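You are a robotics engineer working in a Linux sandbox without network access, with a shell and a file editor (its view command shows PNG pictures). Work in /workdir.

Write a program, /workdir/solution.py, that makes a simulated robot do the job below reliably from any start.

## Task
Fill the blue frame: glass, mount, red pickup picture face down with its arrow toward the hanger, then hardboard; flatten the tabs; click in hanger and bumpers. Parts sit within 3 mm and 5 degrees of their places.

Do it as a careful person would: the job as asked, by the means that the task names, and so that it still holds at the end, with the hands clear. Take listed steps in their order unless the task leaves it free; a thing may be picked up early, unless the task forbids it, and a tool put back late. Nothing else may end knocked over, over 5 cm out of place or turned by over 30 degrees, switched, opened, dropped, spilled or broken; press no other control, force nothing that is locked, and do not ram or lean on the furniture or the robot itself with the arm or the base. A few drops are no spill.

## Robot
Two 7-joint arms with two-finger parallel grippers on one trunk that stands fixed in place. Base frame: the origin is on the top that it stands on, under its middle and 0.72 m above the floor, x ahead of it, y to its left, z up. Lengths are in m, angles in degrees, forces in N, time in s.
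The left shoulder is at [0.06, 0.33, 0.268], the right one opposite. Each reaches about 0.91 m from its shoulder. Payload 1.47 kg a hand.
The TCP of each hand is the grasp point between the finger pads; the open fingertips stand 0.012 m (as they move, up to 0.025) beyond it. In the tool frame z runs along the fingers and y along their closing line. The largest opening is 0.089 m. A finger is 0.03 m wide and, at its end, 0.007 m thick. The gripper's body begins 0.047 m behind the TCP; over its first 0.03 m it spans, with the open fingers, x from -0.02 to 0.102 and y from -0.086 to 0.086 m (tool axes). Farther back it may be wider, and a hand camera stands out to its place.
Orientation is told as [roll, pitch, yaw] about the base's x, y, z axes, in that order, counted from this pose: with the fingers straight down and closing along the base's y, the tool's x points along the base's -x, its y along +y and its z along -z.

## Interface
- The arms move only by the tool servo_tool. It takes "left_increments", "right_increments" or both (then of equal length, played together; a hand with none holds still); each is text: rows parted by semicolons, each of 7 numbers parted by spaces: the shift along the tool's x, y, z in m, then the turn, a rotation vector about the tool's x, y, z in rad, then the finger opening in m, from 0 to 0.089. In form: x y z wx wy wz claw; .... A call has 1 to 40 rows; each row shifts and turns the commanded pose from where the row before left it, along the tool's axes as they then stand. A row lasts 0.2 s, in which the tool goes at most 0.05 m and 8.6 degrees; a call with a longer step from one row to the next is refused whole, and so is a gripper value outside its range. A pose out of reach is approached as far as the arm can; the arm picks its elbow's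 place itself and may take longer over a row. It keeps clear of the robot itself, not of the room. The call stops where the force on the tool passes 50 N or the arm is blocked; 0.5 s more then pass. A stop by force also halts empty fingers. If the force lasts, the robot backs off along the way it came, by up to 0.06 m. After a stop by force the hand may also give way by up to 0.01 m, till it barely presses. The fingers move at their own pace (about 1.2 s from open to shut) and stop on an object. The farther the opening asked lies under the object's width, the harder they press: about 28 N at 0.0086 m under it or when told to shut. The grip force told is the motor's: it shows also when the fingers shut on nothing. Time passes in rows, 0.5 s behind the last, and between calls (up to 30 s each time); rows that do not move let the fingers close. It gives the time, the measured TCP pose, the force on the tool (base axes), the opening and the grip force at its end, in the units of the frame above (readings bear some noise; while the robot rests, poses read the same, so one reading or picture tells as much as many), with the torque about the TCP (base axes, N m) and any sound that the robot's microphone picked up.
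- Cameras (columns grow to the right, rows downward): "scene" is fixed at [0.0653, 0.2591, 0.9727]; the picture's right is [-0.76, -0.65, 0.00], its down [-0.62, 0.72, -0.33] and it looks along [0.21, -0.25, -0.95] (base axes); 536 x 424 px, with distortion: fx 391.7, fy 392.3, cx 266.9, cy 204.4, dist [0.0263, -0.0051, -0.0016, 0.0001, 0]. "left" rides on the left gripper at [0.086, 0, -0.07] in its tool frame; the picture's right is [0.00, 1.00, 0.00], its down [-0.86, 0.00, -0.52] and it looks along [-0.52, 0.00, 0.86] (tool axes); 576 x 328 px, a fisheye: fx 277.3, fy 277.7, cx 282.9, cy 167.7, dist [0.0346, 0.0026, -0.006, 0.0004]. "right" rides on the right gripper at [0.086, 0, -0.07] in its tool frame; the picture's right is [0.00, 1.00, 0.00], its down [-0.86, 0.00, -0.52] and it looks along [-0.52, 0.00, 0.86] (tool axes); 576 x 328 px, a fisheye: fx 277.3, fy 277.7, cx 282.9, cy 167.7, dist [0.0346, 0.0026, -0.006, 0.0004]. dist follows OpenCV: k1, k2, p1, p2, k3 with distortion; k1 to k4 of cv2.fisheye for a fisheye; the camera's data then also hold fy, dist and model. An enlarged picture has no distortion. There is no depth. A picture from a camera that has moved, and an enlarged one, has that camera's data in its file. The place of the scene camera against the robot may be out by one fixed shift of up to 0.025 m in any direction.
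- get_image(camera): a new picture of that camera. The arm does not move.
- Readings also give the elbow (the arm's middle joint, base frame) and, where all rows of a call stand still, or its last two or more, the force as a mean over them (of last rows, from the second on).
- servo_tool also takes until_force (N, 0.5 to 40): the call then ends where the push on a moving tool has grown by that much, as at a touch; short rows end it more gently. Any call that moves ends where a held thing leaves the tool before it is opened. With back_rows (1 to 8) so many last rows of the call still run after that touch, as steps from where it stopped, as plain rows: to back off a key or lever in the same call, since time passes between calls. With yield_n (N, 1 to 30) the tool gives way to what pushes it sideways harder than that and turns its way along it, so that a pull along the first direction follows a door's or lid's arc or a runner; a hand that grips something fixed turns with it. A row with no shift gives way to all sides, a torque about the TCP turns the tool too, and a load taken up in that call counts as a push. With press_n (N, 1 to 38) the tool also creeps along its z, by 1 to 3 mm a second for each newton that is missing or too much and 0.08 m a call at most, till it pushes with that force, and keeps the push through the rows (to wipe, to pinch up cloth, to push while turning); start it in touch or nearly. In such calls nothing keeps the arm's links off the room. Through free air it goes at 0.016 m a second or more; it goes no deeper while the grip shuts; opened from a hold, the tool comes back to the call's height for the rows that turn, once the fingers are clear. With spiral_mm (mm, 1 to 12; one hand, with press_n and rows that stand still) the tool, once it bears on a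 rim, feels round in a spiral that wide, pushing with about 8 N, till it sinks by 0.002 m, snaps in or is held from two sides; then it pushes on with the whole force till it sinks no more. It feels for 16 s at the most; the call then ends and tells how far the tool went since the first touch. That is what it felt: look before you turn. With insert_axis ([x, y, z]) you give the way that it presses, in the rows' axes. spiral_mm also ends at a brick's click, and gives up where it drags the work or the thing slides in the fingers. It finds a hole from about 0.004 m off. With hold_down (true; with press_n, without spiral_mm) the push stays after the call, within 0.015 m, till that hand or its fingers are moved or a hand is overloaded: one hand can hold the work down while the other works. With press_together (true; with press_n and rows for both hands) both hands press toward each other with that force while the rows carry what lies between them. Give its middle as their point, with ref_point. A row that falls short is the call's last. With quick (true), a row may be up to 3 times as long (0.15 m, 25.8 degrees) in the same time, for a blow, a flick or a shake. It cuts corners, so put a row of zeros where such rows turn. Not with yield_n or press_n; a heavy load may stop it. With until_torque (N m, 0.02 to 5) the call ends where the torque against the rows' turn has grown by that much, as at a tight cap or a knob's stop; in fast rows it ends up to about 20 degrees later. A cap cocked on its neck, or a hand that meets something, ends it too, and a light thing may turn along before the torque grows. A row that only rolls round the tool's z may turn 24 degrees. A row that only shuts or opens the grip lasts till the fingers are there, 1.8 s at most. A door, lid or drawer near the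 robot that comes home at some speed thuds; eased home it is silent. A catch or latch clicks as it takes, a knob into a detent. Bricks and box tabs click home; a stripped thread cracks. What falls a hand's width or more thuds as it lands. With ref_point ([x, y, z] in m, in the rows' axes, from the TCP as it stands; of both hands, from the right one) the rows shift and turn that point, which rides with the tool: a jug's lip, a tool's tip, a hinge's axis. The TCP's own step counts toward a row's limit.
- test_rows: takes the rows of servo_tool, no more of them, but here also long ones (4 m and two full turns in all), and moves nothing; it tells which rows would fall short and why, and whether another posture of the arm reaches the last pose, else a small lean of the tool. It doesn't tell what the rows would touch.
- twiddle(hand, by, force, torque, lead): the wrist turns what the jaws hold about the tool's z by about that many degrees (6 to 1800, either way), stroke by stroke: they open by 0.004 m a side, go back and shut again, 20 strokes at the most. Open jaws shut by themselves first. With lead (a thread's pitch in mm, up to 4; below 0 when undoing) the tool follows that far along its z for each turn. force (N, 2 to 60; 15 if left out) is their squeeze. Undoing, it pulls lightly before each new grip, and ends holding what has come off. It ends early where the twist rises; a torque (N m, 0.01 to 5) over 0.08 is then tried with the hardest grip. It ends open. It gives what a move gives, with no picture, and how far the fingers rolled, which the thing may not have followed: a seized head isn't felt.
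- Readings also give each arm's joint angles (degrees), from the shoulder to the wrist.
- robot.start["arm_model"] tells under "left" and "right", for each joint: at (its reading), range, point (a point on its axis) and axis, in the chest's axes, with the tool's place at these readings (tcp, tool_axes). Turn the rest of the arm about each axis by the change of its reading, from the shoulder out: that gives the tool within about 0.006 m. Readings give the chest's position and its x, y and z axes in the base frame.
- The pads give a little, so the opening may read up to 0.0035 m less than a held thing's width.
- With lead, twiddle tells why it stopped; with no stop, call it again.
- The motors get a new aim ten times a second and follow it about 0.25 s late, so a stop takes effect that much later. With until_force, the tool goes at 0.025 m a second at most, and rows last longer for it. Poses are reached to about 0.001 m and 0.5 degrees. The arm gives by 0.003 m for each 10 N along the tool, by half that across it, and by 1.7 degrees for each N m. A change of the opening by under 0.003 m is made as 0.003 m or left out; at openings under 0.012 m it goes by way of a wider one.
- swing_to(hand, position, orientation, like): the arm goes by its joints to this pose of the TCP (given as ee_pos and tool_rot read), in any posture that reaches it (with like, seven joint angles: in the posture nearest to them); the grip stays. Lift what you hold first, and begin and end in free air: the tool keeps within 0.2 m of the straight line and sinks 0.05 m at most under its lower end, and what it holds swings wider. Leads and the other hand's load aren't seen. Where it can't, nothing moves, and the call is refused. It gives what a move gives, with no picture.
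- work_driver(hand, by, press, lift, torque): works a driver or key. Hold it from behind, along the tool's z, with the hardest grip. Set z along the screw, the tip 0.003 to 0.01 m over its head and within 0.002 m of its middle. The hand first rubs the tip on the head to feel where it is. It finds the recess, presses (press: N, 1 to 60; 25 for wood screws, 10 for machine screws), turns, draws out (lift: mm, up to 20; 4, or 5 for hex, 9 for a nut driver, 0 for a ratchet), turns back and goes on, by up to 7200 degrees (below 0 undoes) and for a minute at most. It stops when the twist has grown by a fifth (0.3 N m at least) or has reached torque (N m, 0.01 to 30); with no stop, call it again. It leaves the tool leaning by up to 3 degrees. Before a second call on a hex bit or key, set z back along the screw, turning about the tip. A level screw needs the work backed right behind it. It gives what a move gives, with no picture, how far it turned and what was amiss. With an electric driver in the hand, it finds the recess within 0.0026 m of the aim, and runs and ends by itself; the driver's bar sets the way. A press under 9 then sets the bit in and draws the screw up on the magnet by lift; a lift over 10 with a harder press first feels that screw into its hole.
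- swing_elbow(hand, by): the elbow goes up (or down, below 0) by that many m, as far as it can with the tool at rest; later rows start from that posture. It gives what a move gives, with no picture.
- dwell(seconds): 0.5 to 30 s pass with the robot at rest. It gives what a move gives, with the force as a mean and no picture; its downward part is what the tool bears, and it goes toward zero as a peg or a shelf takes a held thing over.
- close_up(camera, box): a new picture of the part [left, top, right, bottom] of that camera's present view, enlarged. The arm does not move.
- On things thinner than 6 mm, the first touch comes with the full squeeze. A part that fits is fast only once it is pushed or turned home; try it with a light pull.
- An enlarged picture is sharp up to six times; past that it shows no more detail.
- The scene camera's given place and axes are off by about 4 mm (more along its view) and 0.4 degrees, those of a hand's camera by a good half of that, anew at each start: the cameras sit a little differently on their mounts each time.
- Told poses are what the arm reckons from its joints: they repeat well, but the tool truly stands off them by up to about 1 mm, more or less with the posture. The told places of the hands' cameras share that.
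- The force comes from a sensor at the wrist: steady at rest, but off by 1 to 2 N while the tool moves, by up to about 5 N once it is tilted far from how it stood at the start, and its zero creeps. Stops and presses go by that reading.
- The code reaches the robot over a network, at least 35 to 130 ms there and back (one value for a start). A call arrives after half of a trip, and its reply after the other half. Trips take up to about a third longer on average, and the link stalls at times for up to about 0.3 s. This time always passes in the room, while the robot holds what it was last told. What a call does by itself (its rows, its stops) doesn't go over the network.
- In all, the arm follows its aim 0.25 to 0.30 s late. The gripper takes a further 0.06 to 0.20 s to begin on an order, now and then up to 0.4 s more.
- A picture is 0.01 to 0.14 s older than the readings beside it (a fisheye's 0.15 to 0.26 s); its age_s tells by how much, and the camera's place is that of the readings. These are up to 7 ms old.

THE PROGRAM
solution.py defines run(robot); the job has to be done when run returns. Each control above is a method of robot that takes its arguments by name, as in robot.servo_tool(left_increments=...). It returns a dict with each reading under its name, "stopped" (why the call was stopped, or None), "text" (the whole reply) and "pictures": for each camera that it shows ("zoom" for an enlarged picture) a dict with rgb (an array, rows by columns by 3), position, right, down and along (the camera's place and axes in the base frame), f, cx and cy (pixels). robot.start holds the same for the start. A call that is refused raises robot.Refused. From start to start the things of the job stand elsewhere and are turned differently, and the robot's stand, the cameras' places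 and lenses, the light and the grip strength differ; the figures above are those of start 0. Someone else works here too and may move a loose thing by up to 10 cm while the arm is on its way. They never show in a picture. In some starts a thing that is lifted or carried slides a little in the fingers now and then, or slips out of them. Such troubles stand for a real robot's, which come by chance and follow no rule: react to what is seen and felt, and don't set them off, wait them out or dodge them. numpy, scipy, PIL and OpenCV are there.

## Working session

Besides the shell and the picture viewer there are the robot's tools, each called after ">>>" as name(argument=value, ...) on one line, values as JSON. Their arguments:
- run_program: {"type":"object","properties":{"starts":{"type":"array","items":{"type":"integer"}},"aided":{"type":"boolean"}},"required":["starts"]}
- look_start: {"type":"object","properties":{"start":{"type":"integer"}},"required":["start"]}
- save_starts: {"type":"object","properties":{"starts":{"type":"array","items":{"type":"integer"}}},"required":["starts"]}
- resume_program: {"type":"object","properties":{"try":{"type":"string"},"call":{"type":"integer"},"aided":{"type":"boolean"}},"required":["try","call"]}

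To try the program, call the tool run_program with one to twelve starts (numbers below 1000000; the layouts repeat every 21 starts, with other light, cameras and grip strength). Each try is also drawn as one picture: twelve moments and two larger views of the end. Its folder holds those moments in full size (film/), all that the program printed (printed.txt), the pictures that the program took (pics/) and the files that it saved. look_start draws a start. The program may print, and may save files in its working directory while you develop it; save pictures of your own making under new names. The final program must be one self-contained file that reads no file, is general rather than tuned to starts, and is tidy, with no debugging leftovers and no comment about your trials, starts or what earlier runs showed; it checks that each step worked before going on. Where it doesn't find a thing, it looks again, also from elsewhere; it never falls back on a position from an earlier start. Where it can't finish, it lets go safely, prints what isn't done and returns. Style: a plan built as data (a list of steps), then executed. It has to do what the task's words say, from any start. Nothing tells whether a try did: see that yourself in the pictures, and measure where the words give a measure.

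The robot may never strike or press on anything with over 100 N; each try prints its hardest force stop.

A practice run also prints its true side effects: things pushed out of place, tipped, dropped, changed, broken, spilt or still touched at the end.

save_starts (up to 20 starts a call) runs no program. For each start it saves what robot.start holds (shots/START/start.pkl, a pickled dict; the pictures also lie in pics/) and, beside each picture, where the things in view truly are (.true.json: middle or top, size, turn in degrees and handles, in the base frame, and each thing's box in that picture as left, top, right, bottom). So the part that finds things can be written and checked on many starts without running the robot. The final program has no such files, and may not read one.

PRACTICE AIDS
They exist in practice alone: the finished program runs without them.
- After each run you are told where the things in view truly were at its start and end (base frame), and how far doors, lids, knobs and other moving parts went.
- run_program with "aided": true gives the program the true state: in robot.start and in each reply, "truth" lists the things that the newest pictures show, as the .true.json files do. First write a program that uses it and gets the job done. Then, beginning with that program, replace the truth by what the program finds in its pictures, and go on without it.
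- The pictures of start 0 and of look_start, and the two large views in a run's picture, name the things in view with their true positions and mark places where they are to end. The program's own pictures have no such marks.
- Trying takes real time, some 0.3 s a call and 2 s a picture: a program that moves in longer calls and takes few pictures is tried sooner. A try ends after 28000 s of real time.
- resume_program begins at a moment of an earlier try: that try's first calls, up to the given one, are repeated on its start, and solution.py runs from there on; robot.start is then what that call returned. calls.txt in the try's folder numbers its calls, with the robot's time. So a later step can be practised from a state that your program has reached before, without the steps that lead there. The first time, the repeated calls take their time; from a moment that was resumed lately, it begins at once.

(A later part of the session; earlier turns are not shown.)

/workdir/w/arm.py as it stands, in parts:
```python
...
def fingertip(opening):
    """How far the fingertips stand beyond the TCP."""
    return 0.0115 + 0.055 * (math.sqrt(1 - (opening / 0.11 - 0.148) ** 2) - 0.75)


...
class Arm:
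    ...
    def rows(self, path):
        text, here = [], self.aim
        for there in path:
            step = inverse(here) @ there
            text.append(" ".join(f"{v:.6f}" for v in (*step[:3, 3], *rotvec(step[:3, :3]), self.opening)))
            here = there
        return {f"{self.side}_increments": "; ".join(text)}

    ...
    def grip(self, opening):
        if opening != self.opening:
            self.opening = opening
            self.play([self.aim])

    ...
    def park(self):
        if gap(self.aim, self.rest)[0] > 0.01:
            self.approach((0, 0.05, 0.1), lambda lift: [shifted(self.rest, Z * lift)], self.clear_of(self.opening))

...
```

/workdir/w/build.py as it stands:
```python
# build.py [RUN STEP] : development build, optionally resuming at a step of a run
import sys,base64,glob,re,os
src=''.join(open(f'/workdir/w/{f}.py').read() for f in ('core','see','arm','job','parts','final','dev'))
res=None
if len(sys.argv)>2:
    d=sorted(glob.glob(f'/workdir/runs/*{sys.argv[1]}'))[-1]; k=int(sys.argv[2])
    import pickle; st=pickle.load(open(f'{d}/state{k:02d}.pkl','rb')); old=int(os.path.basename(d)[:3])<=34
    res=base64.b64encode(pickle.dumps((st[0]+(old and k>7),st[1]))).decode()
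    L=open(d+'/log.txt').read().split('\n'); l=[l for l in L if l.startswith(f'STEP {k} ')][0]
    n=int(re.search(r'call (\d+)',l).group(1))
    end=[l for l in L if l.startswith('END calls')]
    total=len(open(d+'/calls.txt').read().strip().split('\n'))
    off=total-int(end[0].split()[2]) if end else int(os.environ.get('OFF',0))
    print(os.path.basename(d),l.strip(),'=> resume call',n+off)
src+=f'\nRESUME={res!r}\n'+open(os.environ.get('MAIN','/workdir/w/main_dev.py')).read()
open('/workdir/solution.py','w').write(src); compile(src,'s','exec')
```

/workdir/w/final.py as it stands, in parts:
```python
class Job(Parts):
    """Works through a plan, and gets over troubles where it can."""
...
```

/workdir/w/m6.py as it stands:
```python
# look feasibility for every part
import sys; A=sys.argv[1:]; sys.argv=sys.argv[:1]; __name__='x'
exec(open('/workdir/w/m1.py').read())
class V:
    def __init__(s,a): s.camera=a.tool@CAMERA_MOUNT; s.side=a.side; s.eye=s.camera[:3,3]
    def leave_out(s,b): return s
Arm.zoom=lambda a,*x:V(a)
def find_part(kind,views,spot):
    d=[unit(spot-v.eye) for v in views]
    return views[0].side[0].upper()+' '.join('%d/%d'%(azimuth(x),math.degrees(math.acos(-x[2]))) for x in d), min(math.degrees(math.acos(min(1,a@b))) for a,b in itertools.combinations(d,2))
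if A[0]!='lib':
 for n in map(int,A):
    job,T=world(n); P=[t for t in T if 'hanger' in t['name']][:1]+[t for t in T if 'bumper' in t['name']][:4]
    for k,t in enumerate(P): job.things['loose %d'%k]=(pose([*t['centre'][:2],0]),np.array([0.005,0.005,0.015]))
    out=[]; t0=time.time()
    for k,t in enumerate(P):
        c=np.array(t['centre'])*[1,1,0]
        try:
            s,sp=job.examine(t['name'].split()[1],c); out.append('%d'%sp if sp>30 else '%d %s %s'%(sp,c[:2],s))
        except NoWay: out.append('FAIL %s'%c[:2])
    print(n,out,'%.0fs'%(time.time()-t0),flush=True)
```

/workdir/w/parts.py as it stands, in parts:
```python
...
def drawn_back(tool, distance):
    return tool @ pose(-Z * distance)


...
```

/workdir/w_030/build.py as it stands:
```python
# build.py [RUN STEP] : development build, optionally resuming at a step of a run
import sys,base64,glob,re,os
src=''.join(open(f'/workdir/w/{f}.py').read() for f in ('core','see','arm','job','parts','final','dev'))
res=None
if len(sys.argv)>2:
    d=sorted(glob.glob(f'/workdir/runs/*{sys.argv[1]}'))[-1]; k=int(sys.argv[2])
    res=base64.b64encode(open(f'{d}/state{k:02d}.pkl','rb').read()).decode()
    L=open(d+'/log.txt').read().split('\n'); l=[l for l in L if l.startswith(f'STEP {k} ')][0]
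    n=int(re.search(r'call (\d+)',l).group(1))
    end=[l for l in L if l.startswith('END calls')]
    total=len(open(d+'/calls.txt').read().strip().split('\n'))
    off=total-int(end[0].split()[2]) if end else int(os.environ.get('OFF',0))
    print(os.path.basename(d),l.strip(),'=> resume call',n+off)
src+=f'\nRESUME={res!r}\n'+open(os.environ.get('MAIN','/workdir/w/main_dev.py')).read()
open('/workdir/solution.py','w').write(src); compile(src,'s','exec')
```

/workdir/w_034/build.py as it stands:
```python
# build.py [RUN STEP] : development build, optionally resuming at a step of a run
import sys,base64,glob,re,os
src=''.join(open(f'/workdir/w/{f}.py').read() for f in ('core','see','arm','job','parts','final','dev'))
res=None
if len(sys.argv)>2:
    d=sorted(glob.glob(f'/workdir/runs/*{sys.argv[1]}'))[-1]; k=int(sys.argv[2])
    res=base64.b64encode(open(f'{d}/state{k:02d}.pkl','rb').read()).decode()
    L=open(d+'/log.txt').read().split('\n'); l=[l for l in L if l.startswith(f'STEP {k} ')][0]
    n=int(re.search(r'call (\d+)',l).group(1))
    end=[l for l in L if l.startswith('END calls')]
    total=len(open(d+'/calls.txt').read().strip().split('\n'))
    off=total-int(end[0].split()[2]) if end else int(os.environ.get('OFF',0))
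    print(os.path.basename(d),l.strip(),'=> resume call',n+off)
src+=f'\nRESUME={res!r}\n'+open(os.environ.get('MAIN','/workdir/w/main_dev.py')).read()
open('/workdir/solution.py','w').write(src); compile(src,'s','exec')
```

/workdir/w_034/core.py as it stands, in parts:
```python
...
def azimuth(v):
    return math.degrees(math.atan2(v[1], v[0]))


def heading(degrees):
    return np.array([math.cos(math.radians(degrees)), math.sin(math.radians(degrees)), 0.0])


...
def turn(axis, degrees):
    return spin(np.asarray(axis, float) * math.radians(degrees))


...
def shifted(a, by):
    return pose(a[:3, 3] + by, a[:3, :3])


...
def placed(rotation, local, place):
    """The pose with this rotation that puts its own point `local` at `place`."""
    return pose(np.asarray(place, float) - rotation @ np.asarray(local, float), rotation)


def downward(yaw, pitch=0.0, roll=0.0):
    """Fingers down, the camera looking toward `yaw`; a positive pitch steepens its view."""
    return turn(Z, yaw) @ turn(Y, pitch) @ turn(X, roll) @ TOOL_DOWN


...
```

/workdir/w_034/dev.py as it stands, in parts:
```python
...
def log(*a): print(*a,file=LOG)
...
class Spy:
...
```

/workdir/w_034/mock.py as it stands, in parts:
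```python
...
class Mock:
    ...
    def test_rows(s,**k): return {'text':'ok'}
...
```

```bash
cd /workdir && cat w/see.py
```

```text
# --------------------------------------------------------------------------- shapes and their edges
class Shape:
    """Upright convex prisms, each (outline, low, high), with points along their edges."""

    def __init__(self, spacing, *prisms):
        self.solids, rows = [], []
        for outline, low, high in prisms:
            following = np.roll(outline, -1, axis=0)
            sides = [unit([b[1] - a[1], a[0] - b[0], 0]) for a, b in zip(outline, following)]
            self.solids.append((np.array([*sides, Z, -Z]), np.r_[np.sum(np.array(sides)[:, :2] * outline, 1), high, -low]))
            for k, (a, b) in enumerate(zip(outline, following)):
                for start, end, neighbour, sharp in (((*a, high), (*b, high), Z, True), ((*a, low), (*b, low), -Z, True),
                                                     ((*a, low), (*a, high), sides[k - 1], len(outline) == 4)):
                    run = np.subtract(end, start)
                    count = math.ceil(np.linalg.norm(run) / spacing)
                    rows += [[*(start + run * (i + 0.5) / count), *(run / count), *sides[k], *neighbour, sharp]
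                             for i in range(count)]
        self.points, self.runs, self.face, self.neighbour, self.sharp = np.hsplit(np.array(rows), [3, 6, 9, 12])

    def hides(self, points, eye):
        hidden = np.zeros(len(points), bool)
        for normals, offsets in self.solids:
            slope = (eye - points) @ normals.T + 1e-12
            cross = (offsets - 5e-5 - points @ normals.T) / slope
            hidden |= np.where(slope < 0, cross, 0).max(1) < np.where(slope > 0, cross, 1).min(1)
        return hidden

    def edges(self, at, view, blockers=()):
        """The edge points that show in a view, and the piece of edge that each stands for."""
        eye = apply(inverse(at), view.eye)
        one, two = (np.sum(normals * (eye - self.points), 1) > 0 for normals in (self.face, self.neighbour))
        shown = (one ^ two) | (one & two & (self.sharp[:, 0] > 0))
        shown[shown] = ~self.hides(self.points[shown], eye)
        points, runs = apply(at, self.points[shown]), self.runs[shown] @ at[:3, :3].T
        keep = view.inside(view.project(points), 4)
        for shape, place in blockers:
            keep &= ~shape.hides(apply(inverse(place), points), apply(inverse(place), view.eye))
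        return points[keep], runs[keep]


def slab(length, width, low, high, middle=(0, 0)):
    return np.array([[-1, -1], [1, -1], [1, 1], [-1, 1]]) * [length / 2, width / 2] + middle, low, high


def rod(radius, low, high, x=0.0, sides=32):
    return np.array([heading(360 * k / sides)[:2] * radius + [x, 0] for k in range(sides)]), low, high


def edge_profiles(view, pixels, along, reach):
    """How clearly an edge (0 to 1) runs along `along`, at half pixels up to `reach` across it."""
    across = along[:, ::-1] * [1, -1]
    grid = pixels[:, None] + across[:, None] * np.arange(-reach, reach + 0.1, 0.5)[:, None]
    colours = np.mean([view.sample(grid + along[:, None] * side) for side in (-2, -1, 0, 1, 2)], axis=0)
    change = np.linalg.norm(gaussian_filter1d(np.log(colours + 20), 1.6, axis=1, order=1), axis=2)
    return change / (maximum_filter1d(change, 9, axis=1) + 0.012)


def fit(shape, views, start, leeway, axes=None, blockers=()):
    """Moves a shape till its edges lie on edges in the views; gives its pose and the share that does.

    `leeway` holds the likely shifts (m) and turns (degrees) about the given axes."""
    axes = pose(start[:3, 3]) if axes is None else axes
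    twists = np.diag(np.r_[leeway[:3], np.radians(leeway[3:])])[np.array(leeway) > 0]
    size, chance = len(twists), np.random.default_rng(0)

    def moved(amounts):
        return axes @ nudge(amounts @ twists) @ inverse(axes) @ start
    amounts, share = np.zeros(size), 0.0
    for spread in (1.0, 0.3, 0.08):
        at, seen = moved(amounts), []
        for view in views:
            points, runs = shape.edges(at, view, blockers)
            if len(points) < 4:
                continue
            pixels = view.project(points)
            along = view.project(points + runs / 2) - view.project(points - runs / 2)
            length = np.linalg.norm(along, axis=1) + 1e-9
            along /= length[:, None]
            shifts = [view.project(apply(moved(amounts + 0.01 * one) @ inverse(at), points)) - pixels for one in np.eye(size)]
            seen.append((view, pixels, along, length / view.scale(at[:3, 3]), 100 * np.sum(shifts * (along[:, ::-1] * [1, -1]), 2)))
        if not seen:
            return start, 0.0
        slopes, weights = np.hstack([s[4] for s in seen]), np.hstack([s[3] for s in seen])
        reach = int(min(120, 6 + 2.5 * spread * np.linalg.norm(slopes, axis=0).max()))
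        table = np.vstack([edge_profiles(*s[:3], reach) for s in seen])
        middle, scatter = np.zeros(size), np.eye(size) * spread
        for _ in range(12):
            blur = np.median(np.linalg.norm(scatter @ slopes, axis=0)) * 0.35
            soft = maximum_filter1d(table, 1 + 2 * int(blur), axis=1)
            tries = middle + chance.standard_normal((150 * size, size)) @ scatter
            columns = np.clip(np.rint(2 * (tries @ slopes + reach)).astype(int), 0, table.shape[1] - 1)
            shares = soft[np.arange(len(table)), columns] @ weights / weights.sum()
            order = np.argsort(0.004 * np.sum((amounts + tries) ** 2, 1) - shares)[:15 * size]
            middle, share = tries[order].mean(0), shares[order[0]]
            scatter = np.linalg.cholesky(np.atleast_2d(np.cov(tries[order].T)) * 1.3 + 1e-8 * np.eye(size)).T
        amounts = amounts + middle
    return moved(amounts), share


def flattened(view, plane, half, pitch):
    """The view laid onto the x-y plane of a pose (rows along y), and which of it is in the picture."""
    x, y = np.meshgrid(*(np.arange(-round(h / pitch), round(h / pitch) + 1) * pitch for h in half))
    points = apply(plane, np.dstack([x, y, 0 * x]))
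    pixels = view.project(points)
    ahead = apply(inverse(view.camera), points)
    return view.sample(pixels), view.inside(pixels) & (ahead[..., 2] > 0.3 * np.linalg.norm(ahead, axis=2)), points


def blueness(colours):
    return (colours[..., 2] - colours[..., 0]) / (colours[..., 2] + colours[..., 0] + 25)


# --------------------------------------------------------------------------- the frame
# The frame's pose has its origin in the middle of its upper side and its y toward the hanger.
FRAME_HALF = np.array([0.113, 0.088])
RECESS_HALF = np.array([0.0915, 0.0665])
RECESS_DEPTH = 0.0095
FRAME_HEIGHT = 0.02
HOLES = np.array([[0.101, 0.076, 0], [-0.101, 0.076, 0], [-0.101, -0.076, 0], [0.101, -0.076, 0],
                  [0.016, 0.077, 0], [-0.016, 0.077, 0]])
HOLE_RADII = [0.00245] * 4 + [0.00205] * 2
FRAME = Shape(0.006, slab(*2 * FRAME_HALF - 0.001, -0.017, -0.0003), slab(*2 * RECESS_HALF + 0.001, 0, 0))
# A tab's pose has its origin on the hinge and its y toward the recess.
TABS = [pose([x, y, -0.001], turn(Z, yaw)) for x, y, yaw in (
    (0.05, 0.0665, 180), (-0.05, 0.0665, 180), (-0.0915, 0, -90), (-0.05, -0.0665, 0), (0.05, -0.0665, 0), (0.0915, 0, 90))]
BENCH = pose([0.27, 0, 0])


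def spot_frame(views, around=BENCH, half=(0.35, 0.6)):
    """The frame's rough pose, either way round, from the ring of blue that it makes; or None."""
    votes, count = 0, 0
    for view in views:
        colours, seen, points = flattened(view, pose([*around[:2, 3], FRAME_HEIGHT]), half, 0.002)
        votes, count = votes + seen * (blueness(colours) > 0.19), count + seen
    blue = (votes / np.maximum(count, 1)).astype(np.float32)
    grid = np.dstack(np.meshgrid(*[np.arange(-80, 81) * 0.002] * 2))
    best = (0.3, None)
    for yaw in range(0, 180, 2):
        outside = (np.abs(grid @ turn(Z, yaw)[:2, :2]) - FRAME_HALF).max(2)
        ring, beside = (outside < 0) & (outside > -0.026), (np.abs(outside + 0.013) < 0.035) & (np.abs(outside + 0.013) > 0.017)
        match = cv2.filter2D(blue, -1, ring / ring.sum() - beside / beside.sum(), borderType=cv2.BORDER_CONSTANT)
        if match.max() > best[0]:
            best = match.max(), pose(points.reshape(-1, 3)[match.argmax()], turn(Z, yaw))
    return best[1]


def disc(inner, outer):
    """A kernel that covers a ring with these radii in pixels."""
    steps = np.arange(-math.ceil(outer), math.ceil(outer) + 1)
    radius = np.hypot(*np.meshgrid(steps, steps))
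    return ((radius >= inner) & (radius <= outer)).astype(np.uint8)


def averaged(image, kernel):
    return cv2.filter2D(image, -1, kernel / kernel.sum())


def find_hole(view, frame, number):
    """The pixel in the middle of one of the frame's holes, or None."""
    pitch = 0.00025
    colours, seen, points = flattened(view, frame @ pose(HOLES[number]), (0.009, 0.009), pitch)
    radius, shade = HOLE_RADII[number] / pitch, cv2.GaussianBlur(colours[..., 2], (0, 0), 2)
    ring = disc(radius + 7, radius + 10)
    wood = cv2.erode((seen & (blueness(cv2.GaussianBlur(colours, (0, 0), 2)) > 0.12)) * shade, ring, borderValue=0)
    contrast = 1 - averaged(shade, disc(0, 0.7 * radius)) / (wood + 1e-3)
    if contrast.max() < 0.2:
        return None
    row, column = np.unravel_index(contrast.argmax(), contrast.shape)
    near = np.hypot(*(np.indices(shade.shape) - np.array([row, column])[:, None, None])) < radius + 7
    rim, dark = averaged(shade, ring)[row, column], shade[near].min()
    weight = np.clip(((rim - shade) / (rim - dark) - 0.3) / 0.4, 0, 1) * near
    if not 0.5 < weight.sum() / (math.pi * radius ** 2) < 1.7:
        return None
    return view.project(np.tensordot(weight, points, 2) / weight.sum())


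def find_holes(view, frame):
    """The pixels of the open holes by their numbers."""
    found = {number: find_hole(view, frame, number) for number in range(len(HOLES))}
    return {number: pixel for number, pixel in found.items() if pixel is not None}


def fit_frame(view, guess, blockers=()):
    """The frame's pose near a guess, from its edges and open holes; or None."""
    frame, share = fit(FRAME, [view], guess, (0.006, 0.006, 0, 0, 0, 2), blockers=blockers)
    if share < 0.42:
        return None
    holes = find_holes(view, frame)
    if len(holes) >= 3:
        seen = apply(inverse(frame), view.on_plane(list(holes.values()), frame[:3, 3], frame[:3, 2]))
        known = HOLES[list(holes)]
        yaw = np.angle(np.vdot((known - known.mean(0)) @ [1, 1j, 0], (seen - seen.mean(0)) @ [1, 1j, 0]), deg=True)
        change = placed(turn(Z, yaw), known.mean(0), seen.mean(0))
        if np.abs(apply(change, known) - seen).max() < 0.001:
            return frame @ change
    return frame


def tab_contrast(view, tab):
    """How much the place where a flat tab ends differs from the hardboard on both sides of it."""
    shade = np.log(flattened(view, tab @ pose([0, 0.008, 0]), (0.012, 0.002), 0.0005)[0] + 20).mean(0)
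    return min(np.linalg.norm(shade[21:28].mean(0) - side.mean(0)) for side in (shade[:8], shade[-8:]))


def calibrate(sightings, frame):
    """From (view, holes) pairs: the frame's pose, the correction of the camera's mount and whether all fits."""
    doubt = np.r_[[0.02, 0.02, 0.0005, 0.01, 0.01, 0.2], [0.003] * 3, [0.005] * 3, np.tile([0.0004] * 3 + [0.0007] * 3, len(sightings))]
    frame = at_height(frame, FRAME_HEIGHT)

    def misfit(x):
        at, errors = frame @ nudge(x[:6]), []
        for (view, holes), sag in zip(sightings, x[12:].reshape(-1, 6)):
            pixels = view.project(apply(at, HOLES[list(holes)]), view.told @ nudge(x[6:12] + sag))
            errors.append((pixels - list(holes.values())) / view.scale(frame[:3, 3]))
        return np.vstack(errors).ravel()
    best = least_squares(lambda x: np.r_[misfit(x) / 0.0001, x / doubt], 0 * doubt, x_scale=doubt).x
    return frame @ nudge(best[:6]), nudge(best[6:12]), np.abs(best / doubt)[6:].max() < 4 and np.abs(misfit(best)).max() < 0.001


# --------------------------------------------------------------------------- the sheets
# A sheet's pose has its origin in the middle of its upper edge, its x along that edge and its z up.
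SHEET_LENGTH, SHEET_WIDTH = 0.18, 0.13
RACK_TOP = 0.134
THICKNESS = {"glass": 0.002, "mount": 0.0016, "picture": 0.0012, "hardboard": 0.003}
ARROW = np.array([[0, 45], [17, 15], [5.5, 15], [5.5, -28], [-5.5, -28], [-5.5, 15], [-17, 15]]) / 1000
SHEET = Shape(0.005, slab(SHEET_LENGTH, 0.002, -SHEET_WIDTH, 0))


def spot_sheets(views):
    """Rough poses of the four upright sheets, from the upper edges on which the views agree; or None."""
    fields, count = [], 0
    for view in views:
        colours, seen, points = flattened(view, shifted(BENCH, Z * RACK_TOP), (0.3, 0.55), 0.001)
        down, across = np.gradient(np.log(cv2.GaussianBlur(colours, (0, 0), 0.8) + 20), axis=(0, 1))
        field = cv2.GaussianBlur(np.dstack([np.sum(down ** 2 - across ** 2, 2), -2 * np.sum(down * across, 2)]), (0, 0), 1.5)
        field = field / (np.linalg.norm(field, axis=2, keepdims=True) + 0.001)
        fields.append(np.where(seen[..., None], field, np.nan)[::2, ::2])
        count = count + seen[::2, ::2]
    points, grid = points[::2, ::2], np.dstack(np.meshgrid(*[np.arange(-46, 47) * 0.002] * 2))
    best = (0.25, None)
    for yaw in range(0, 180, 2):
        agreed = np.where(count > 1, np.fmin.reduce(np.array(fields) @ heading(2 * yaw)[:2]), 0).clip(0).astype(np.float32)
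        line = averaged(agreed, np.clip(1 - np.abs(grid @ heading(yaw + 90)[:2]) / 0.002, 0, 1)
                        * (np.abs(grid @ heading(yaw)[:2]) < SHEET_LENGTH / 2))
        found = []
        for _ in THICKNESS:
            found.append((line.max(), pose(points.reshape(-1, 3)[line.argmax()], turn(Z, yaw))))
            line[np.abs((points - found[-1][1][:3, 3]) @ heading(yaw + 90)) < 0.015] = 0
            line[np.linalg.norm(points - found[0][1][:3, 3], axis=2) > 0.16] = 0
        if np.mean([score for score, _ in found]) > best[0]:
            best = np.mean([score for score, _ in found]), [at for _, at in found]
    return best[1]


def edge_colour(views, sheet):
    """The colour of a sheet's upper edge."""
    edge = apply(sheet, np.outer(np.linspace(-0.08, 0.08, 40), X))
    return np.median(np.vstack([view.sample(view.project(edge)[None])[0][view.inside(view.project(edge))] for view in views]), 0)


def arrow_match(view, sheet):
    """How well the face of a sheet shows an arrow toward its upper edge, and toward its lower edge."""
    pitch = 0.001
    colours = flattened(view, sheet @ pose([0, 0, -SHEET_WIDTH / 2], basis(Z, Y)), (0.036, 0.054), pitch)[0]
    shade = np.log(colours.sum(2) + 20)
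    shade -= np.median(shade, axis=1, keepdims=True)
    arrow = cv2.fillPoly(np.zeros((97, 61), np.float32), [np.rint(ARROW / pitch + [30, 48]).astype(np.int32)], -1.0)
    return [cv2.matchTemplate(shade, way, cv2.TM_CCOEFF_NORMED).max() for way in (arrow, arrow[::-1].copy())]


# --------------------------------------------------------------------------- hanger and bumpers
# Their poses have the origin where they bear on the frame, z away from the pegs and x along the hanger.
PART_TOP, PEG = 0.009, 0.006
PARTS = {"bumper": Shape(0.0012, rod(0.0069, 0, 0.0085), rod(0.0023, -PEG, 0, sides=12)),
         "hanger": Shape(0.0015, slab(0.044, 0.012, 0.006, PART_TOP), slab(0.012, 0.012, 0, 0.006, (0.016, 0)),
                         slab(0.012, 0.012, 0, 0.006, (-0.016, 0)), rod(0.0018, -PEG, 0, 0.016, 12), rod(0.0018, -PEG, 0, -0.016, 12))}
LEAST_EVIDENCE = {"bumper": 0.02, "hanger": 0.06}
# How a part may rest: its roll (on its pegs, tipped onto its rim, on its side, on its back), the height of its
# origin and the yaws that look different.
TIPPED = 52
RESTS = {"bumper": [(0, PEG, [0]), (TIPPED, 0.0055, range(0, 360, 45)), (90, 0.007, range(0, 360, 45)), (180, PART_TOP, [0])],
         "hanger": [(0, PEG, range(0, 180, 20)), (90, 0.006, range(0, 360, 20)), (180, PART_TOP, range(0, 180, 20))]}


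def part_colour(kind, colours):
    """A measure in which white plastic or brass stands out from the bench."""
    red, green, blue = np.moveaxis(colours + 8, -1, 0)
    if kind == "bumper":
        return np.log(np.minimum(red, blue) + 20) - 0.7 * np.abs(np.log(red / blue))
    return np.log(np.minimum(red, 1.35 * green) / blue).clip(0.55)


def spot_parts(kind, views, around=BENCH, half=(0.3, 0.55)):
    """Places on a level top where such a part may lie, with their scores, the likeliest first."""
    maps = []
    for view in views:
        colours, seen, points = flattened(view, pose(around[:3, 3] + Z * 0.009), half, 0.001)
        measure = cv2.GaussianBlur(part_colour(kind, colours), (0, 0), 1.0)
        size = 6 if kind == "bumper" else 16
        raised = cv2.morphologyEx(measure, cv2.MORPH_TOPHAT, disc(0, 13))
        blob = cv2.GaussianBlur(raised, (0, 0), 0.6 * size) - averaged(raised, disc(2 * size, 2 * size + 4))
        maps.append(np.where(cv2.erode(seen.astype(np.uint8), disc(0, size)) > 0, blob, np.inf))
    maps = np.sort(maps, axis=0)
    count = np.isfinite(maps).sum(0)
    score = np.where(count >= min(2, len(views)), np.take_along_axis(maps, (count // 3)[None], 0)[0], 0)
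    peaks = (score == cv2.dilate(score, disc(0, 2 * size))) & (score > 0.01)
    order = np.argsort(-score[peaks])
    return list(zip(points[peaks][order] - Z * 0.009, score[peaks][order]))


def evidence(shape, views, at, blockers=()):
    """The length of the shape's edges (m a view) that the views bear out, less that which they belie."""
    total = 0.0
    for view in views:
        points, runs = shape.edges(at, view, blockers)
        if len(points):
            along = view.project(points + runs / 2) - view.project(points - runs / 2)
            length = np.linalg.norm(along, axis=1) + 1e-9
            clarity = edge_profiles(view, view.project(points), along / length[:, None], 8)[:, 13:20].max(1)
            total += (clarity - 0.35) @ length / view.scale(at[:3, 3])
    return total / len(views)


def rest_axes(part, roll):
    """Axes in a part's middle whose z points away from what the part rests on."""
    return part @ pose([0, 0, 0.004], turn(X, -roll))


def find_part(kind, views, near):
    """The roll and pose of the part that rests near a place, or None."""
    spots = spot_parts(kind, views, pose(near), (0.035, 0.035))
    if not spots:
        return None
    spot = min(spots, key=lambda spot: np.linalg.norm(spot[0][:2] - near[:2]) / spot[1] ** 2)[0]
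    shape, found = PARTS[kind], []
    for roll, height, yaws in RESTS[kind]:
        starts = [at_height(placed(turn(Z, yaw) @ turn(X, roll), [0, 0, 0.004], spot), near[2] + height + 0.002) for yaw in yaws]
        at = max((fit(shape, views, start, (0.005, 0.005, 0.003, 0, 0, yaws[-1] / len(yaws) / 2))[0] for start in starts),
                 key=lambda at: evidence(shape, views, at))
        singly = [evidence(shape, [view], fit(shape, [view], at, (0.0006, 0.0006, 0, 0, 0, 0))[0]) for view in views]
        afloat = max(0, abs(at[2, 3] - near[2] - height) - 0.003)
        found.append((np.mean(singly) - afloat, roll, at))
    support, roll, at = max(found, key=lambda f: f[0])
    log('FOUND', kind, roll, at[:3, 3] * 1000, round(azimuth(at[:3, 0])), {r: round(1000 * max(f[0] for f in found if f[1] == r)) for r, _, _ in RESTS[kind]})  #DEV
    return (roll, at) if support > LEAST_EVIDENCE[kind] else None
```

```bash
cd /workdir && cat w/m9.py; echo ------; cat w/e14.py; echo ------; cat w/ed.py; echo -----; ls runs/036_start63 | head -30; tail -30 runs/036_start63/log.txt | cut -c1-260
```

```text
import sys; sys.argv=['x','lib']
exec(open('/workdir/w/m6.py').read())
job,T=world(0); part=pose([0.133,-0.286,0.006]); pinch=PINCHES['bumper',0][0]; op=0.028
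for a in job.arms:
    a.grip(op); clear=a.clear_of(op,margin=0.002)
    for pitch in (15,-15,22,-22,30,-30,37,44):
        row=[]; reasons=collections.Counter()
        for yaw,g in zip(ANY_YAW,grips(pinch,0,[(pitch,-0.01*np.sign(pitch))])):
            path=[drawn_back(part@g,b) for b in (.045,0)]; j=a.posture_for(path,clear)
            if j is not None:
                q=a.chain.follow(j,path[1:])[-1]; u,l,t=a.bulk(q,op)
                row.append('%d(%.0f,%.0f)'%(yaw,1000*ball_gap(np.vstack([l,t]),job.bases),1000*ball_gap(l[2:],np.array([[*job.right.shoulder,.095]])))+('' if a.route(path[0],j) else 'x'))
            else:
                ps=a.chain.postures(path[1]); reasons[tuple(why(a,ps[0],op)) if ps else 'ik']+=1
        print(a.side,pitch,*row,'|',dict(reasons.most_common(4)),flush=True)
------


def dump(job):
    d={k:v for k,v in job.__dict__.items() if k not in('robot','readings','left','right','arms','lenses','bases','views')}
    d['_arms']=[{k:getattr(a,k) for k in('correction','holds','held','opening')} for a in job.arms]
    return d
def run(robot):
    robot=Spy(robot); job=Job(robot); first=0
    if RESUME:
        import base64
        first,d=pickle.loads(base64.b64decode(RESUME))
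        for a,s in zip(job.arms,d.pop('_arms')): a.__dict__.update(s)
        job.__dict__.update(d)
    for k,(name,*step) in enumerate(PLAN):
        if k<first: continue
        log('STEP',k,name,'call',robot.n,'t',robot.last['t']); robot.tag=name
        pickle.dump((k,dump(job)),open('state%02d.pkl'%k,'wb'))
        if k==14:
            for p in ((0.371,-0.196),(0.31,-0.356)):
                a=job.right; a.other.park(); a.grip(0.0)
                path=[placed(downward(180),TIP,np.array([p[0],p[1]+y,z])) for y,z in((0.02,0.06),(0.02,0.011),(0.006,0.011),(0.006,0.06))]
                a.approach([0],lambda _:path[:1],a.clear_of(0.0)); a.move(path[1]); a.move(path[2],step=0.001); a.move(path[3])
            job.spots=None
        try: bad=job.attempt(*step)
        except Exception as e:
            log(traceback.format_exc()); bad=repr(e)
        if bad: print('FAILED',name,bad); job.let_go(); break
    log('END calls',robot.n)
------
def sub(f,a,b,n=1):
    s=open(f'/workdir/w/{f}.py').read(); assert s.count(a)>=1,(f,a); assert n!=1 or s.count(a)==1,(f,a,s.count(a)); open(f'/workdir/w/{f}.py','w').write(s.replace(a,b))
def swap(f,start,end,new):
    s=open(f'/workdir/w/{f}.py').read(); a=s.index(start); b=s.index(end,a) if end else len(s); open(f'/workdir/w/{f}.py','w').write(s[:a]+new+s[b:])
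-----
calls.txt
film
film.png
log.txt
p005.pkl
p009.pkl
p013.pkl
p021.pkl
p023.pkl
p025.pkl
p027.pkl
p029.pkl
p032.pkl
p034.pkl
p036.pkl
p038.pkl
p041.pkl
p045.pkl
p049.pkl
p056.pkl
p058.pkl
p060.pkl
p062.pkl
p064.pkl
p067.pkl
p069.pkl
p071.pkl
p073.pkl
p076.pkl
p080.pkl
#170 1059 sw l [430.4 381.  330.1] [  0   0 180] F [0.2 0.8 0.2] w 27.5 q [ -8 -20   0 121   0  80  -8]   
#171 1061 sw r [ 269.8 -246.8  324.8] [  0  10 -90] F [-0.7 -0.2  0.6] w 27.5 q [ 11 -54   0 143  10  89 -79]   
#172 pic right [138, 0, 434, 296] click in the bumper 2
#173 1064 sw r [ 293.2 -270.   325.2] [   0   10 -180] F [-1.   0.   0.8] w 27.5 q [ 17 -57   0 146  -3  81  17]   
#174 pic right [137, 0, 433, 296] click in the bumper 2
#175 1067 sw r [ 269.8 -236.7  324. ] [ 0 20 90] F [ 0.4  0.1 -0.1] w 27.5 q [ 37 -40   2 135 -14  97 129]   
#176 pic right [138, 0, 434, 296] click in the bumper 2
#177 1072 sw r [ 345.8 -194.8  308. ] [   0   -5 -135] F [-0.3 -0.1  0.3] w 27.5 q [ 26 -28   1 129  -2  84 -18]   
#178 pic right [137, 0, 432, 296] click in the bumper 2
SPOTS bumper [([132, -286, 0], 1.14), ([370, -195, 0], 0.78), ([310, -357, 0], 0.76), ([227, -238, 0], 0.42), ([162, -487, 0], 0.32)]
SPOTS hanger [([-30, -246, 0], 0.05), ([7, -142, 0], 0.05)]
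#179 1077 se r [ 345.8 -194.8  308. ] [   0   -5 -135] F [-0.1 -0.1  0.3] w 88.4 q [ 26 -28   0 129  -1  83 -18]   
#180 1079 sw r [ 168.3 -265.   103.7] [   0  -30 -150] F [1.7 0.4 0.1] w 88.4 q [ 31 -32   0 167   0  75   1]   
#181 pic right [231, 70, 345, 184] click in the bumper 2
#182 1081 sw r [ 141.2 -223.6  137.6] [  0 -30 -90] F [ 1.  -0.3 -0.2] w 88.4 q [ 69 -40   2 166  -9  82 -17]   
#184 1082 se r [ 131.8 -243.2  104.2] [  0 -30 -90] F [ 1.1 -0.1 -0.2] w 88.4 q [ 69 -41   2 172  -9  77 -16]   
#185 pic right [232, 71, 345, 184] click in the bumper 2
#186 1087 sw r [ 132.4 -224.   193.2] [ 0 30 90] F [ 0.5  0.  -0.3] w 88.4 q [ 68 -46   4 159  -7  94 161]   
#188 1088 se r [ 131.9 -224.2   93. ] [ 0 30 90] F [ 1.   0.  -0.2] w 88.4 q [ 67 -33   6 170  -7  72 164]   
#189 pic right [231, 72, 344, 185] click in the bumper 2
FOUND bumper 0 [ 132.91 -285.67    6.83] 0 {0: 24, 52: 9, 90: 12, 180: 17}
#190 1091 se r [ 131.9 -224.2   93. ] [ 0 30 90] F [ 0.8  0.1 -0.2] w 28.4 q [ 67 -33   6 170  -7  71 164]   
#191 1097 sw r [ 430.3 -380.   329.9] [   0    0 -180] F [-0.4 -0.2  0.5] w 28.4 q [ -7 -20   0 120   0  80  -8]   
#192 1102 sw l [ 152.1 -274.5   76.9] [   0  -22 -150] F [0.9 0.5 1.2] w 27.5 q [74 34  1 98 29 46 85]   
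#193 TEST (row 1: the arm would meet the robot's body; short by 0.008 m and 0.0 degrees; no clear posture reaches the last pose from here)
#194 1105 sw l [429.7 380.2 329.9] [   0    0 -180] F [1. 1. 0.] w 27.5 q [ -7 -21  -1 121   0  80  -8]   
TROUBLE the bumper is out of the fingers' reach call 194 ['click_in', 'fetch_part', 'pick_part']
#195 1109 se l [430.  379.4 329.9] [   0    0 -180] F [0.6 0.7 0. ] w 87.6 q [ -7 -21  -1 121   0  80  -7]   
#196 1110 se r [ 430.2 -379.7  329.7] [   0    0 -180] F [-0.4  0.   0.4] w 87.6 q [ -7 -20   0 121   0  80  -8]   
END calls 196
```

View /workdir/start0/pics/000_scene.png

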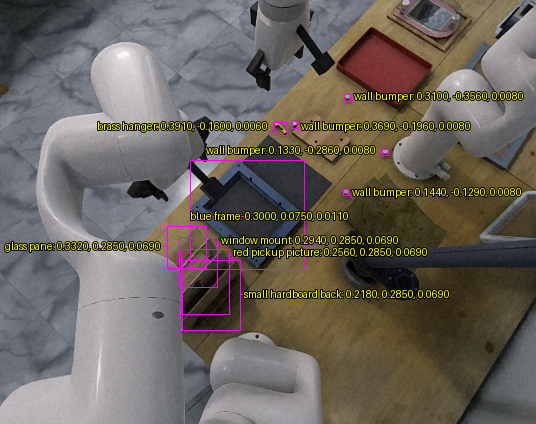

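```bash
cd /workdir && for r in 021_start0 022_start0 023_start0 024_start0 025_start0 026_start0 030_start0 032_start0 033_start0; do echo == $r; grep -n "FOUND bumper\|TROUBLE\|^END\|TEST" runs/$r/log.txt | cut -c1-200 | tail -8; done; cat w/m6.py
```

```text
== 021_start0
== 022_start0
== 023_start0
== 024_start0
== 025_start0
== 026_start0
114:END calls 99
== 030_start0
396:TROUBLE the left hand pushed too hard call 360 ['click_in', 'press_home', 'bear_down']
470:TROUBLE the frame is not to be seen call 426 ['click_in', 'insert', 'see_frame']
481:TROUBLE the frame is not to be seen call 436 ['click_in', 'insert', 'see_frame']
492:TROUBLE the frame is not to be seen call 446 ['click_in', 'insert', 'see_frame']
493:END calls 446
== 032_start0
== 033_start0
11:END calls 10
# look feasibility for every part
import sys; A=sys.argv[1:]; sys.argv=sys.argv[:1]; __name__='x'
exec(open('/workdir/w/m1.py').read())
class V:
    def __init__(s,a): s.camera=a.tool@CAMERA_MOUNT; s.side=a.side; s.eye=s.camera[:3,3]
    def leave_out(s,b): return s
Arm.zoom=lambda a,*x:V(a)
def find_part(kind,views,spot):
    d=[unit(spot-v.eye) for v in views]
    return views[0].side[0].upper()+' '.join('%d/%d'%(azimuth(x),math.degrees(math.acos(-x[2]))) for x in d), min(math.degrees(math.acos(min(1,a@b))) for a,b in itertools.combinations(d,2))
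if A[0]!='lib':
 for n in map(int,A):
    job,T=world(n); P=[t for t in T if 'hanger' in t['name']][:1]+[t for t in T if 'bumper' in t['name']][:4]
    for k,t in enumerate(P): job.things['loose %d'%k]=(pose([*t['centre'][:2],0]),np.array([0.005,0.005,0.015]))
    out=[]; t0=time.time()
    for k,t in enumerate(P):
        c=np.array(t['centre'])*[1,1,0]
        try:
            s,sp=job.examine(t['name'].split()[1],c); out.append('%d'%sp if sp>30 else '%d %s %s'%(sp,c[:2],s))
        except NoWay: out.append('FAIL %s'%c[:2])
    print(n,out,'%.0fs'%(time.time()-t0),flush=True)
```

```bash
cd /workdir && grep -h "TEST" runs/*/log.txt | sed 's/^#[0-9]* //; s/[0-9.]\+/N/g' | sort | uniq -c | sort -rn | head -20; grep -h "REFUSED" runs/*/log.txt | cut -c1-400 | sed 's/[-0-9.]\+/N/g' | sort | uniq -c | sort -rn | head; cat w/m1.py | head -60
```

```text
      8 TEST (row N: the arm would meet the robot's body; short by N m and N degrees; no clear posture reaches the last pose from here; it does with the tool
      7 TEST (row N: the arm would meet the robot's body; short by N m and N degrees; no clear posture reaches the last pose from here)
      2 TEST (row N: the arm would meet the robot's body; short by N m and N degrees; another posture of the arm reaches the last pose)
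      1 TEST N {'stopped': None, 'left hand would fall short': 'row N, N, N, N, N, N, N, N, N, N, N, N, N, N, N, N, N, N, N, N, N (row N: the arm would meet the other arm; short by N m and N degrees; no clear posture reaches the last pose from here)'}
      1 TEST N {'stopped': None, 'left hand would fall short': 'row N, N, N, N, N, N, N, N, N, N, N, N, N, N, N, N, N, N, N, N (row N: the arm would meet the other arm; short by N m and N degrees; no clear posture reaches the last pose from here)'}
      1 TEST N {'stopped': None, 'left hand would fall short': "row N, N, N, N, N, N, N, N, N, N, N, N, N, N, N, N, N, N, N, N, N, N, N, N, N (row N: the arm would meet the robot's body; short by N m and N degrees; no clear posture reaches the last pose from here)"}
      1 TEST N {'stopped': None, 'left hand would fall short': "row N, N, N, N, N, N, N, N, N, N, N, N, N, N, N, N, N, N, N (row N: the arm would meet the robot's body; short by N m and N degrees; no clear posture reaches the last pose from here)"}
      1 TEST N {'stopped': None, 'every row is in reach': ''}
      1 TEST (row N: the arm would meet the other arm; short by N m and N degrees; no clear posture reaches the last pose from here; it does with the tool tur
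      1 TEST (row N: the arm would meet the other arm; short by N m and N degrees; no clear posture reaches the last pose from here; it does with the tool tu
     28 REFUSED swing_to {'hand': 'right', 'position': [N, N, N], 'orientation': [N, N, N], 'like': [N, N, N, N, N, N, N]} it found no way there; nothing moved
      2 REFUSED swing_to {'hand': 'right', 'position': [N, N, N], 'orientation': [NeN, N, N], 'like': [N, N, N, N, N, N, N]} it found no way there; nothing moved
      2 REFUSED swing_to {'hand': 'left', 'position': [N, N, N], 'orientation': [N, N, N], 'like': [N, N, N, N, N, N, N]} it found no way there; nothing moved
# planning feasibility of the parts for all layouts
exec(open('/workdir/w/mock.py').read())
import json
FLIP=int(os.environ.get('FLIP',0))
def truths(n):
    T={}
    for m in (n,n+21):
      for f in glob.glob(f'/workdir/shots/{m}/pics/*.true.json'):
        d=json.load(open(f)); d=d['things'] if isinstance(d,dict) else d
        for t in d: T[(t['name'],tuple(t['centre']))]=t
      if sum('bumper' in k[0] for k in T)>=4 and any('hanger' in k[0] for k in T): break
    return list(T.values())
def world(n):
    T=truths(n); job=Parts(Mock(shot(n))); job.things.pop('unexplored')
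    f=[t for t in T if 'frame' in t['name']][0]; job.set_frame(pose([*f['centre'][:2],0.02],turn(Z,f['yaw']+180)))
    for k,x in enumerate((0.332,0.294,0.256,0.218)): job.things['slot %d'%k]=(pose([x,0.285,0],turn(Z,90)),np.array([0.065,0.022,0.028]))
    for a in job.arms: a.park()
    return job,T
if __name__=='__main__':
  for n in map(int,sys.argv[1:]) if sys.argv[1:] else range(21):
    job,T=world(n); P=[t for t in T if 'hanger' in t['name']][:1]+[t for t in T if 'bumper' in t['name']][:4]
    for k,t in enumerate(P): job.things['loose %d'%k]=(pose([*t['centre'][:2],0]),np.array([0.005,0.005,0.015]))
    out=[]; t0=time.time()
    for k,(t,name) in enumerate(zip(P,SEATS)):
        kind=t['name'].split()[1]; c=np.array(t['centre'])
        for flip in ((0,180) if t['tilt']==90 and FLIP else (0,)):
            roll=t['tilt']; part=placed(turn(Z,t['yaw']+flip)@turn(X,roll),[0,0,0.0015],c); stage='look'
            try:
                a=job.nearest_first(c)[0]; a.holds=a.other.holds=None; a.other.park(); a.grip(OPEN)
                a.look=lambda point,radius,distance,angles,aside=0,a=a:(setattr(a,'zoom',lambda *x:type('V',(),dict(leave_out=lambda s,b:s,camera=a.tool@CAMERA_MOUNT))()),Arm.look(a,point,radius,distance,angles,aside))[1]
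                seen=[]; find_part=lambda kind,views,spot:seen.extend(round(azimuth(v.camera[:3,2])) for v in views)
                job.examine(a,kind,c*[1,1,0])
                stage='pick'; op=PINCHES[kind,roll][3]; a.grip(op); opts=pinches(kind,roll)
                p=a.approach(opts,lambda p:[drawn_back(part@p,b) for b in (.045,0)],a.clear_of(op,['loose %d'%k],margin=0.002))
                i=[o is p for o in opts].index(True)//len(PINCHES[kind,roll][0])
                a.grip(PINCHES[kind,roll][2]); a.holds,a.held=kind,inverse(p); m=''
                if roll:
                    stage='meet'; tool,opts=job.meeting(a); a.approach([tool],lambda at:[at,drawn_back(at,.06)],a.clear_of(a.width)); part2=tool@a.held; b=a.other; b.grip(0.028)
                    stage='take'; p=b.approach(opts,lambda p:[drawn_back(part2@p,x) for x in (.045,0)],b.clear_of(0.028,margin=0.002)); b.holds,b.held=kind,inverse(p); b.grip(0.013)
                    m='z%.2f'%part2[2,3]; stage='leave'; a.holds=None; a.grip(a.width+.014); a.move(drawn_back(a.aim,.06)); a.park(); a=b
                for nm in ([name] if kind=='hanger' else list(SEATS)[1:] if i else [name]):
                    stage='insert '+nm; a.look=None
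                    a.approach(PINCHES[kind,0][0],lambda yaw:job.inserting(a,nm,yaw),a.clear_of(0.028,spare=['frame'],load=False))
                a.holds=None; a.grip(0.0); stage='press'
                a.approach(azimuth(job.frame[:3,0])+np.array(PINCHES[kind,0][0]),lambda yaw:[placed(downward(yaw),TIP,apply(job.seat(name,0),Z*(PART_TOP+l))) for l in (.025,-.004)],a.clear_of(0.0,spare=['frame']))
                spread=min(abs(wrap(x-y)) for x,y in itertools.combinations(seen,2))
                out.append('%s%d%s%s'%(kind[0],i,m,'' if spread>60 else '(%d)'%spread))
            except Trouble as e: out.append('FAIL %s %s %s r%d'%(kind,stage,c[:2],roll))
        del job.things['loose %d'%k]
    print(n,out,'%.0fs'%(time.time()-t0),flush=True)
```

```bash
cd /workdir && cat > w/e15.py <<'EOF'

def run(robot):
    robot=Spy(robot,False); job=Job(robot)
    for a in job.arms: a.grip(0.028); a.park()
    P=np.array([0.133,-0.286,0.0075]); rad=azimuth(P-job.right.shoulder)
    for a in job.arms:
        for th,ph in [(0,0)]+[(t,p) for t in (12,22,32,45) for p in (-50,0,50)]:
            row=''
            for yaw in range(0,360,30):
                R=turn(heading(rad+ph+90),th)@downward(rad+yaw)
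                tool=placed(R,[0,0,fingertip(0.014)],P+heading(rad)*0.004)
                t=robot.test_rows(**a.rows([shifted(tool,Z*0.25),drawn_back(tool,0.1),tool]))['text']
                c='O' if 'fall short' not in t else 'p' if 'another posture' in t else 'l' if 'it does with' in t else 'b' if "robot's body" in t else 'a' if 'other arm' in t else '.'
                row+=c
                if yaw in(0,180): log('   ',t[:400])
            print(a.side,th,ph,row)
EOF
MAIN=w/e15.py python w/build.py
```

```text
(no output)
```

>>> run_program(starts=[0])

```text
start 0: the program ran to its end; ended at 31 s after 316 calls; force stops 0; side effects: none; picture: runs/037_start0/film.png
truly, at the start (base frame, m): blue frame middle [0.3, 0.075, 0.011], turned 179.0 degrees; glass pane middle [0.332, 0.285, 0.069], turned 90.0 degrees; window mount middle [0.294, 0.285, 0.069], turned 90.0 degrees; red pickup picture middle [0.256, 0.285, 0.069], turned 90.0 degrees; small hardboard back middle [0.218, 0.285, 0.069], turned 90.0 degrees; wall bumper middle [0.144, -0.129, 0.008], turned -71.0 degrees; wall bumper middle [0.31, -0.356, 0.008], turned 170.0 degrees; wall bumper middle [0.133, -0.286, 0.008], turned 4.0 degrees; wall bumper middle [0.369, -0.196, 0.008], turned 125.0 degrees; brass hanger middle [0.391, -0.16, 0.006], turned -6.0 degrees; near left steel tab middle [0.352, 0.142, 0.026], turned to 100.0 degrees (shut 0.0, open 100.0); near right steel tab middle [0.252, 0.144, 0.026], turned to 100.0 degrees (shut 0.0, open 100.0); far right steel tab middle [0.248, 0.009, 0.026], turned to 100.0 degrees (shut 0.0, open 100.0); right steel tab middle [0.207, 0.077, 0.026], turned to 100.0 degrees (shut 0.0, open 100.0)
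truly, at the end (base frame, m): blue frame middle [0.3, 0.075, 0.011], turned 179.0 degrees; glass pane middle [0.332, 0.285, 0.069], turned 90.0 degrees; window mount middle [0.294, 0.285, 0.069], turned 90.0 degrees; red pickup picture middle [0.256, 0.285, 0.069], turned 90.0 degrees; small hardboard back middle [0.218, 0.285, 0.069], turned 90.0 degrees; wall bumper middle [0.144, -0.129, 0.008], turned -71.0 degrees; wall bumper middle [0.31, -0.356, 0.008], turned 170.0 degrees; wall bumper middle [0.133, -0.286, 0.008], turned 4.0 degrees; wall bumper middle [0.369, -0.196, 0.008], turned 125.0 degrees; brass hanger middle [0.391, -0.16, 0.006], turned -6.0 degrees; scrap tray middle [0.29, -0.5, 0.013], turned 90.0 degrees; near left steel tab middle [0.352, 0.142, 0.026], turned to 100.0 degrees (shut 0.0, open 100.0); near right steel tab middle [0.252, 0.144, 0.026], turned to 100.0 degrees (shut 0.0, open 100.0)
truly, parts that move: near left steel tab turns from 0 (shut) to 100 (open) degrees: 100 at the start, 100 to 100 on the way, 100 at the end; near right steel tab turns from 0 (shut) to 100 (open) degrees: 100 at the start, 100 to 100 on the way, 100 at the end; far right steel tab turns from 0 (shut) to 100 (open) degrees: 100 at the start, 100 to 100 on the way, 100 at the end; right steel tab turns from 0 (shut) to 100 (open) degrees: 100 at the start, 100 to 100 on the way, 100 at the end
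left 0 0 aaaaaaaaaaba
left 12 -50 aaaaaaaaaaba
left 12 0 aaaaaaaaaaba
left 12 50 aaaaaaaaaaba
left 22 -50 aaaaaaaaa..a
left 22 0 laaaaapaaa.a
left 22 50 aaaaaaaaaaba
left 32 -50 .aaaa.p.....
left 32 0 laaaaaplaa.a
left 32 50 alaaaappaa.a
left 45 -50 l....ll....l
left 45 0 ppaaapppaa.p
left 45 50 ppaaaappaaaa
right 0 0 bbbbbbbbbbbb
right 12 -50 bbbbbbbbbbbb
right 12 0 bbbbbbbbbbbb
right 12 50 bbbbbbbbbbbb
right 22 -50 bbbbbblbbbbb
right 22 0 bbbbbbObbbbb
right 22 50 bbbbbbbbbbbb
right 32 -50 bbbbbbObbbbb
right 32 0 lbbbbbOlbbbb
right 32 50 llbbbbppbbbb
right 45 -50 lbbbbOObbbbl
right 45 0 OOlbbpOOlbbp
right 45 50 pObbbbOObbbb
```

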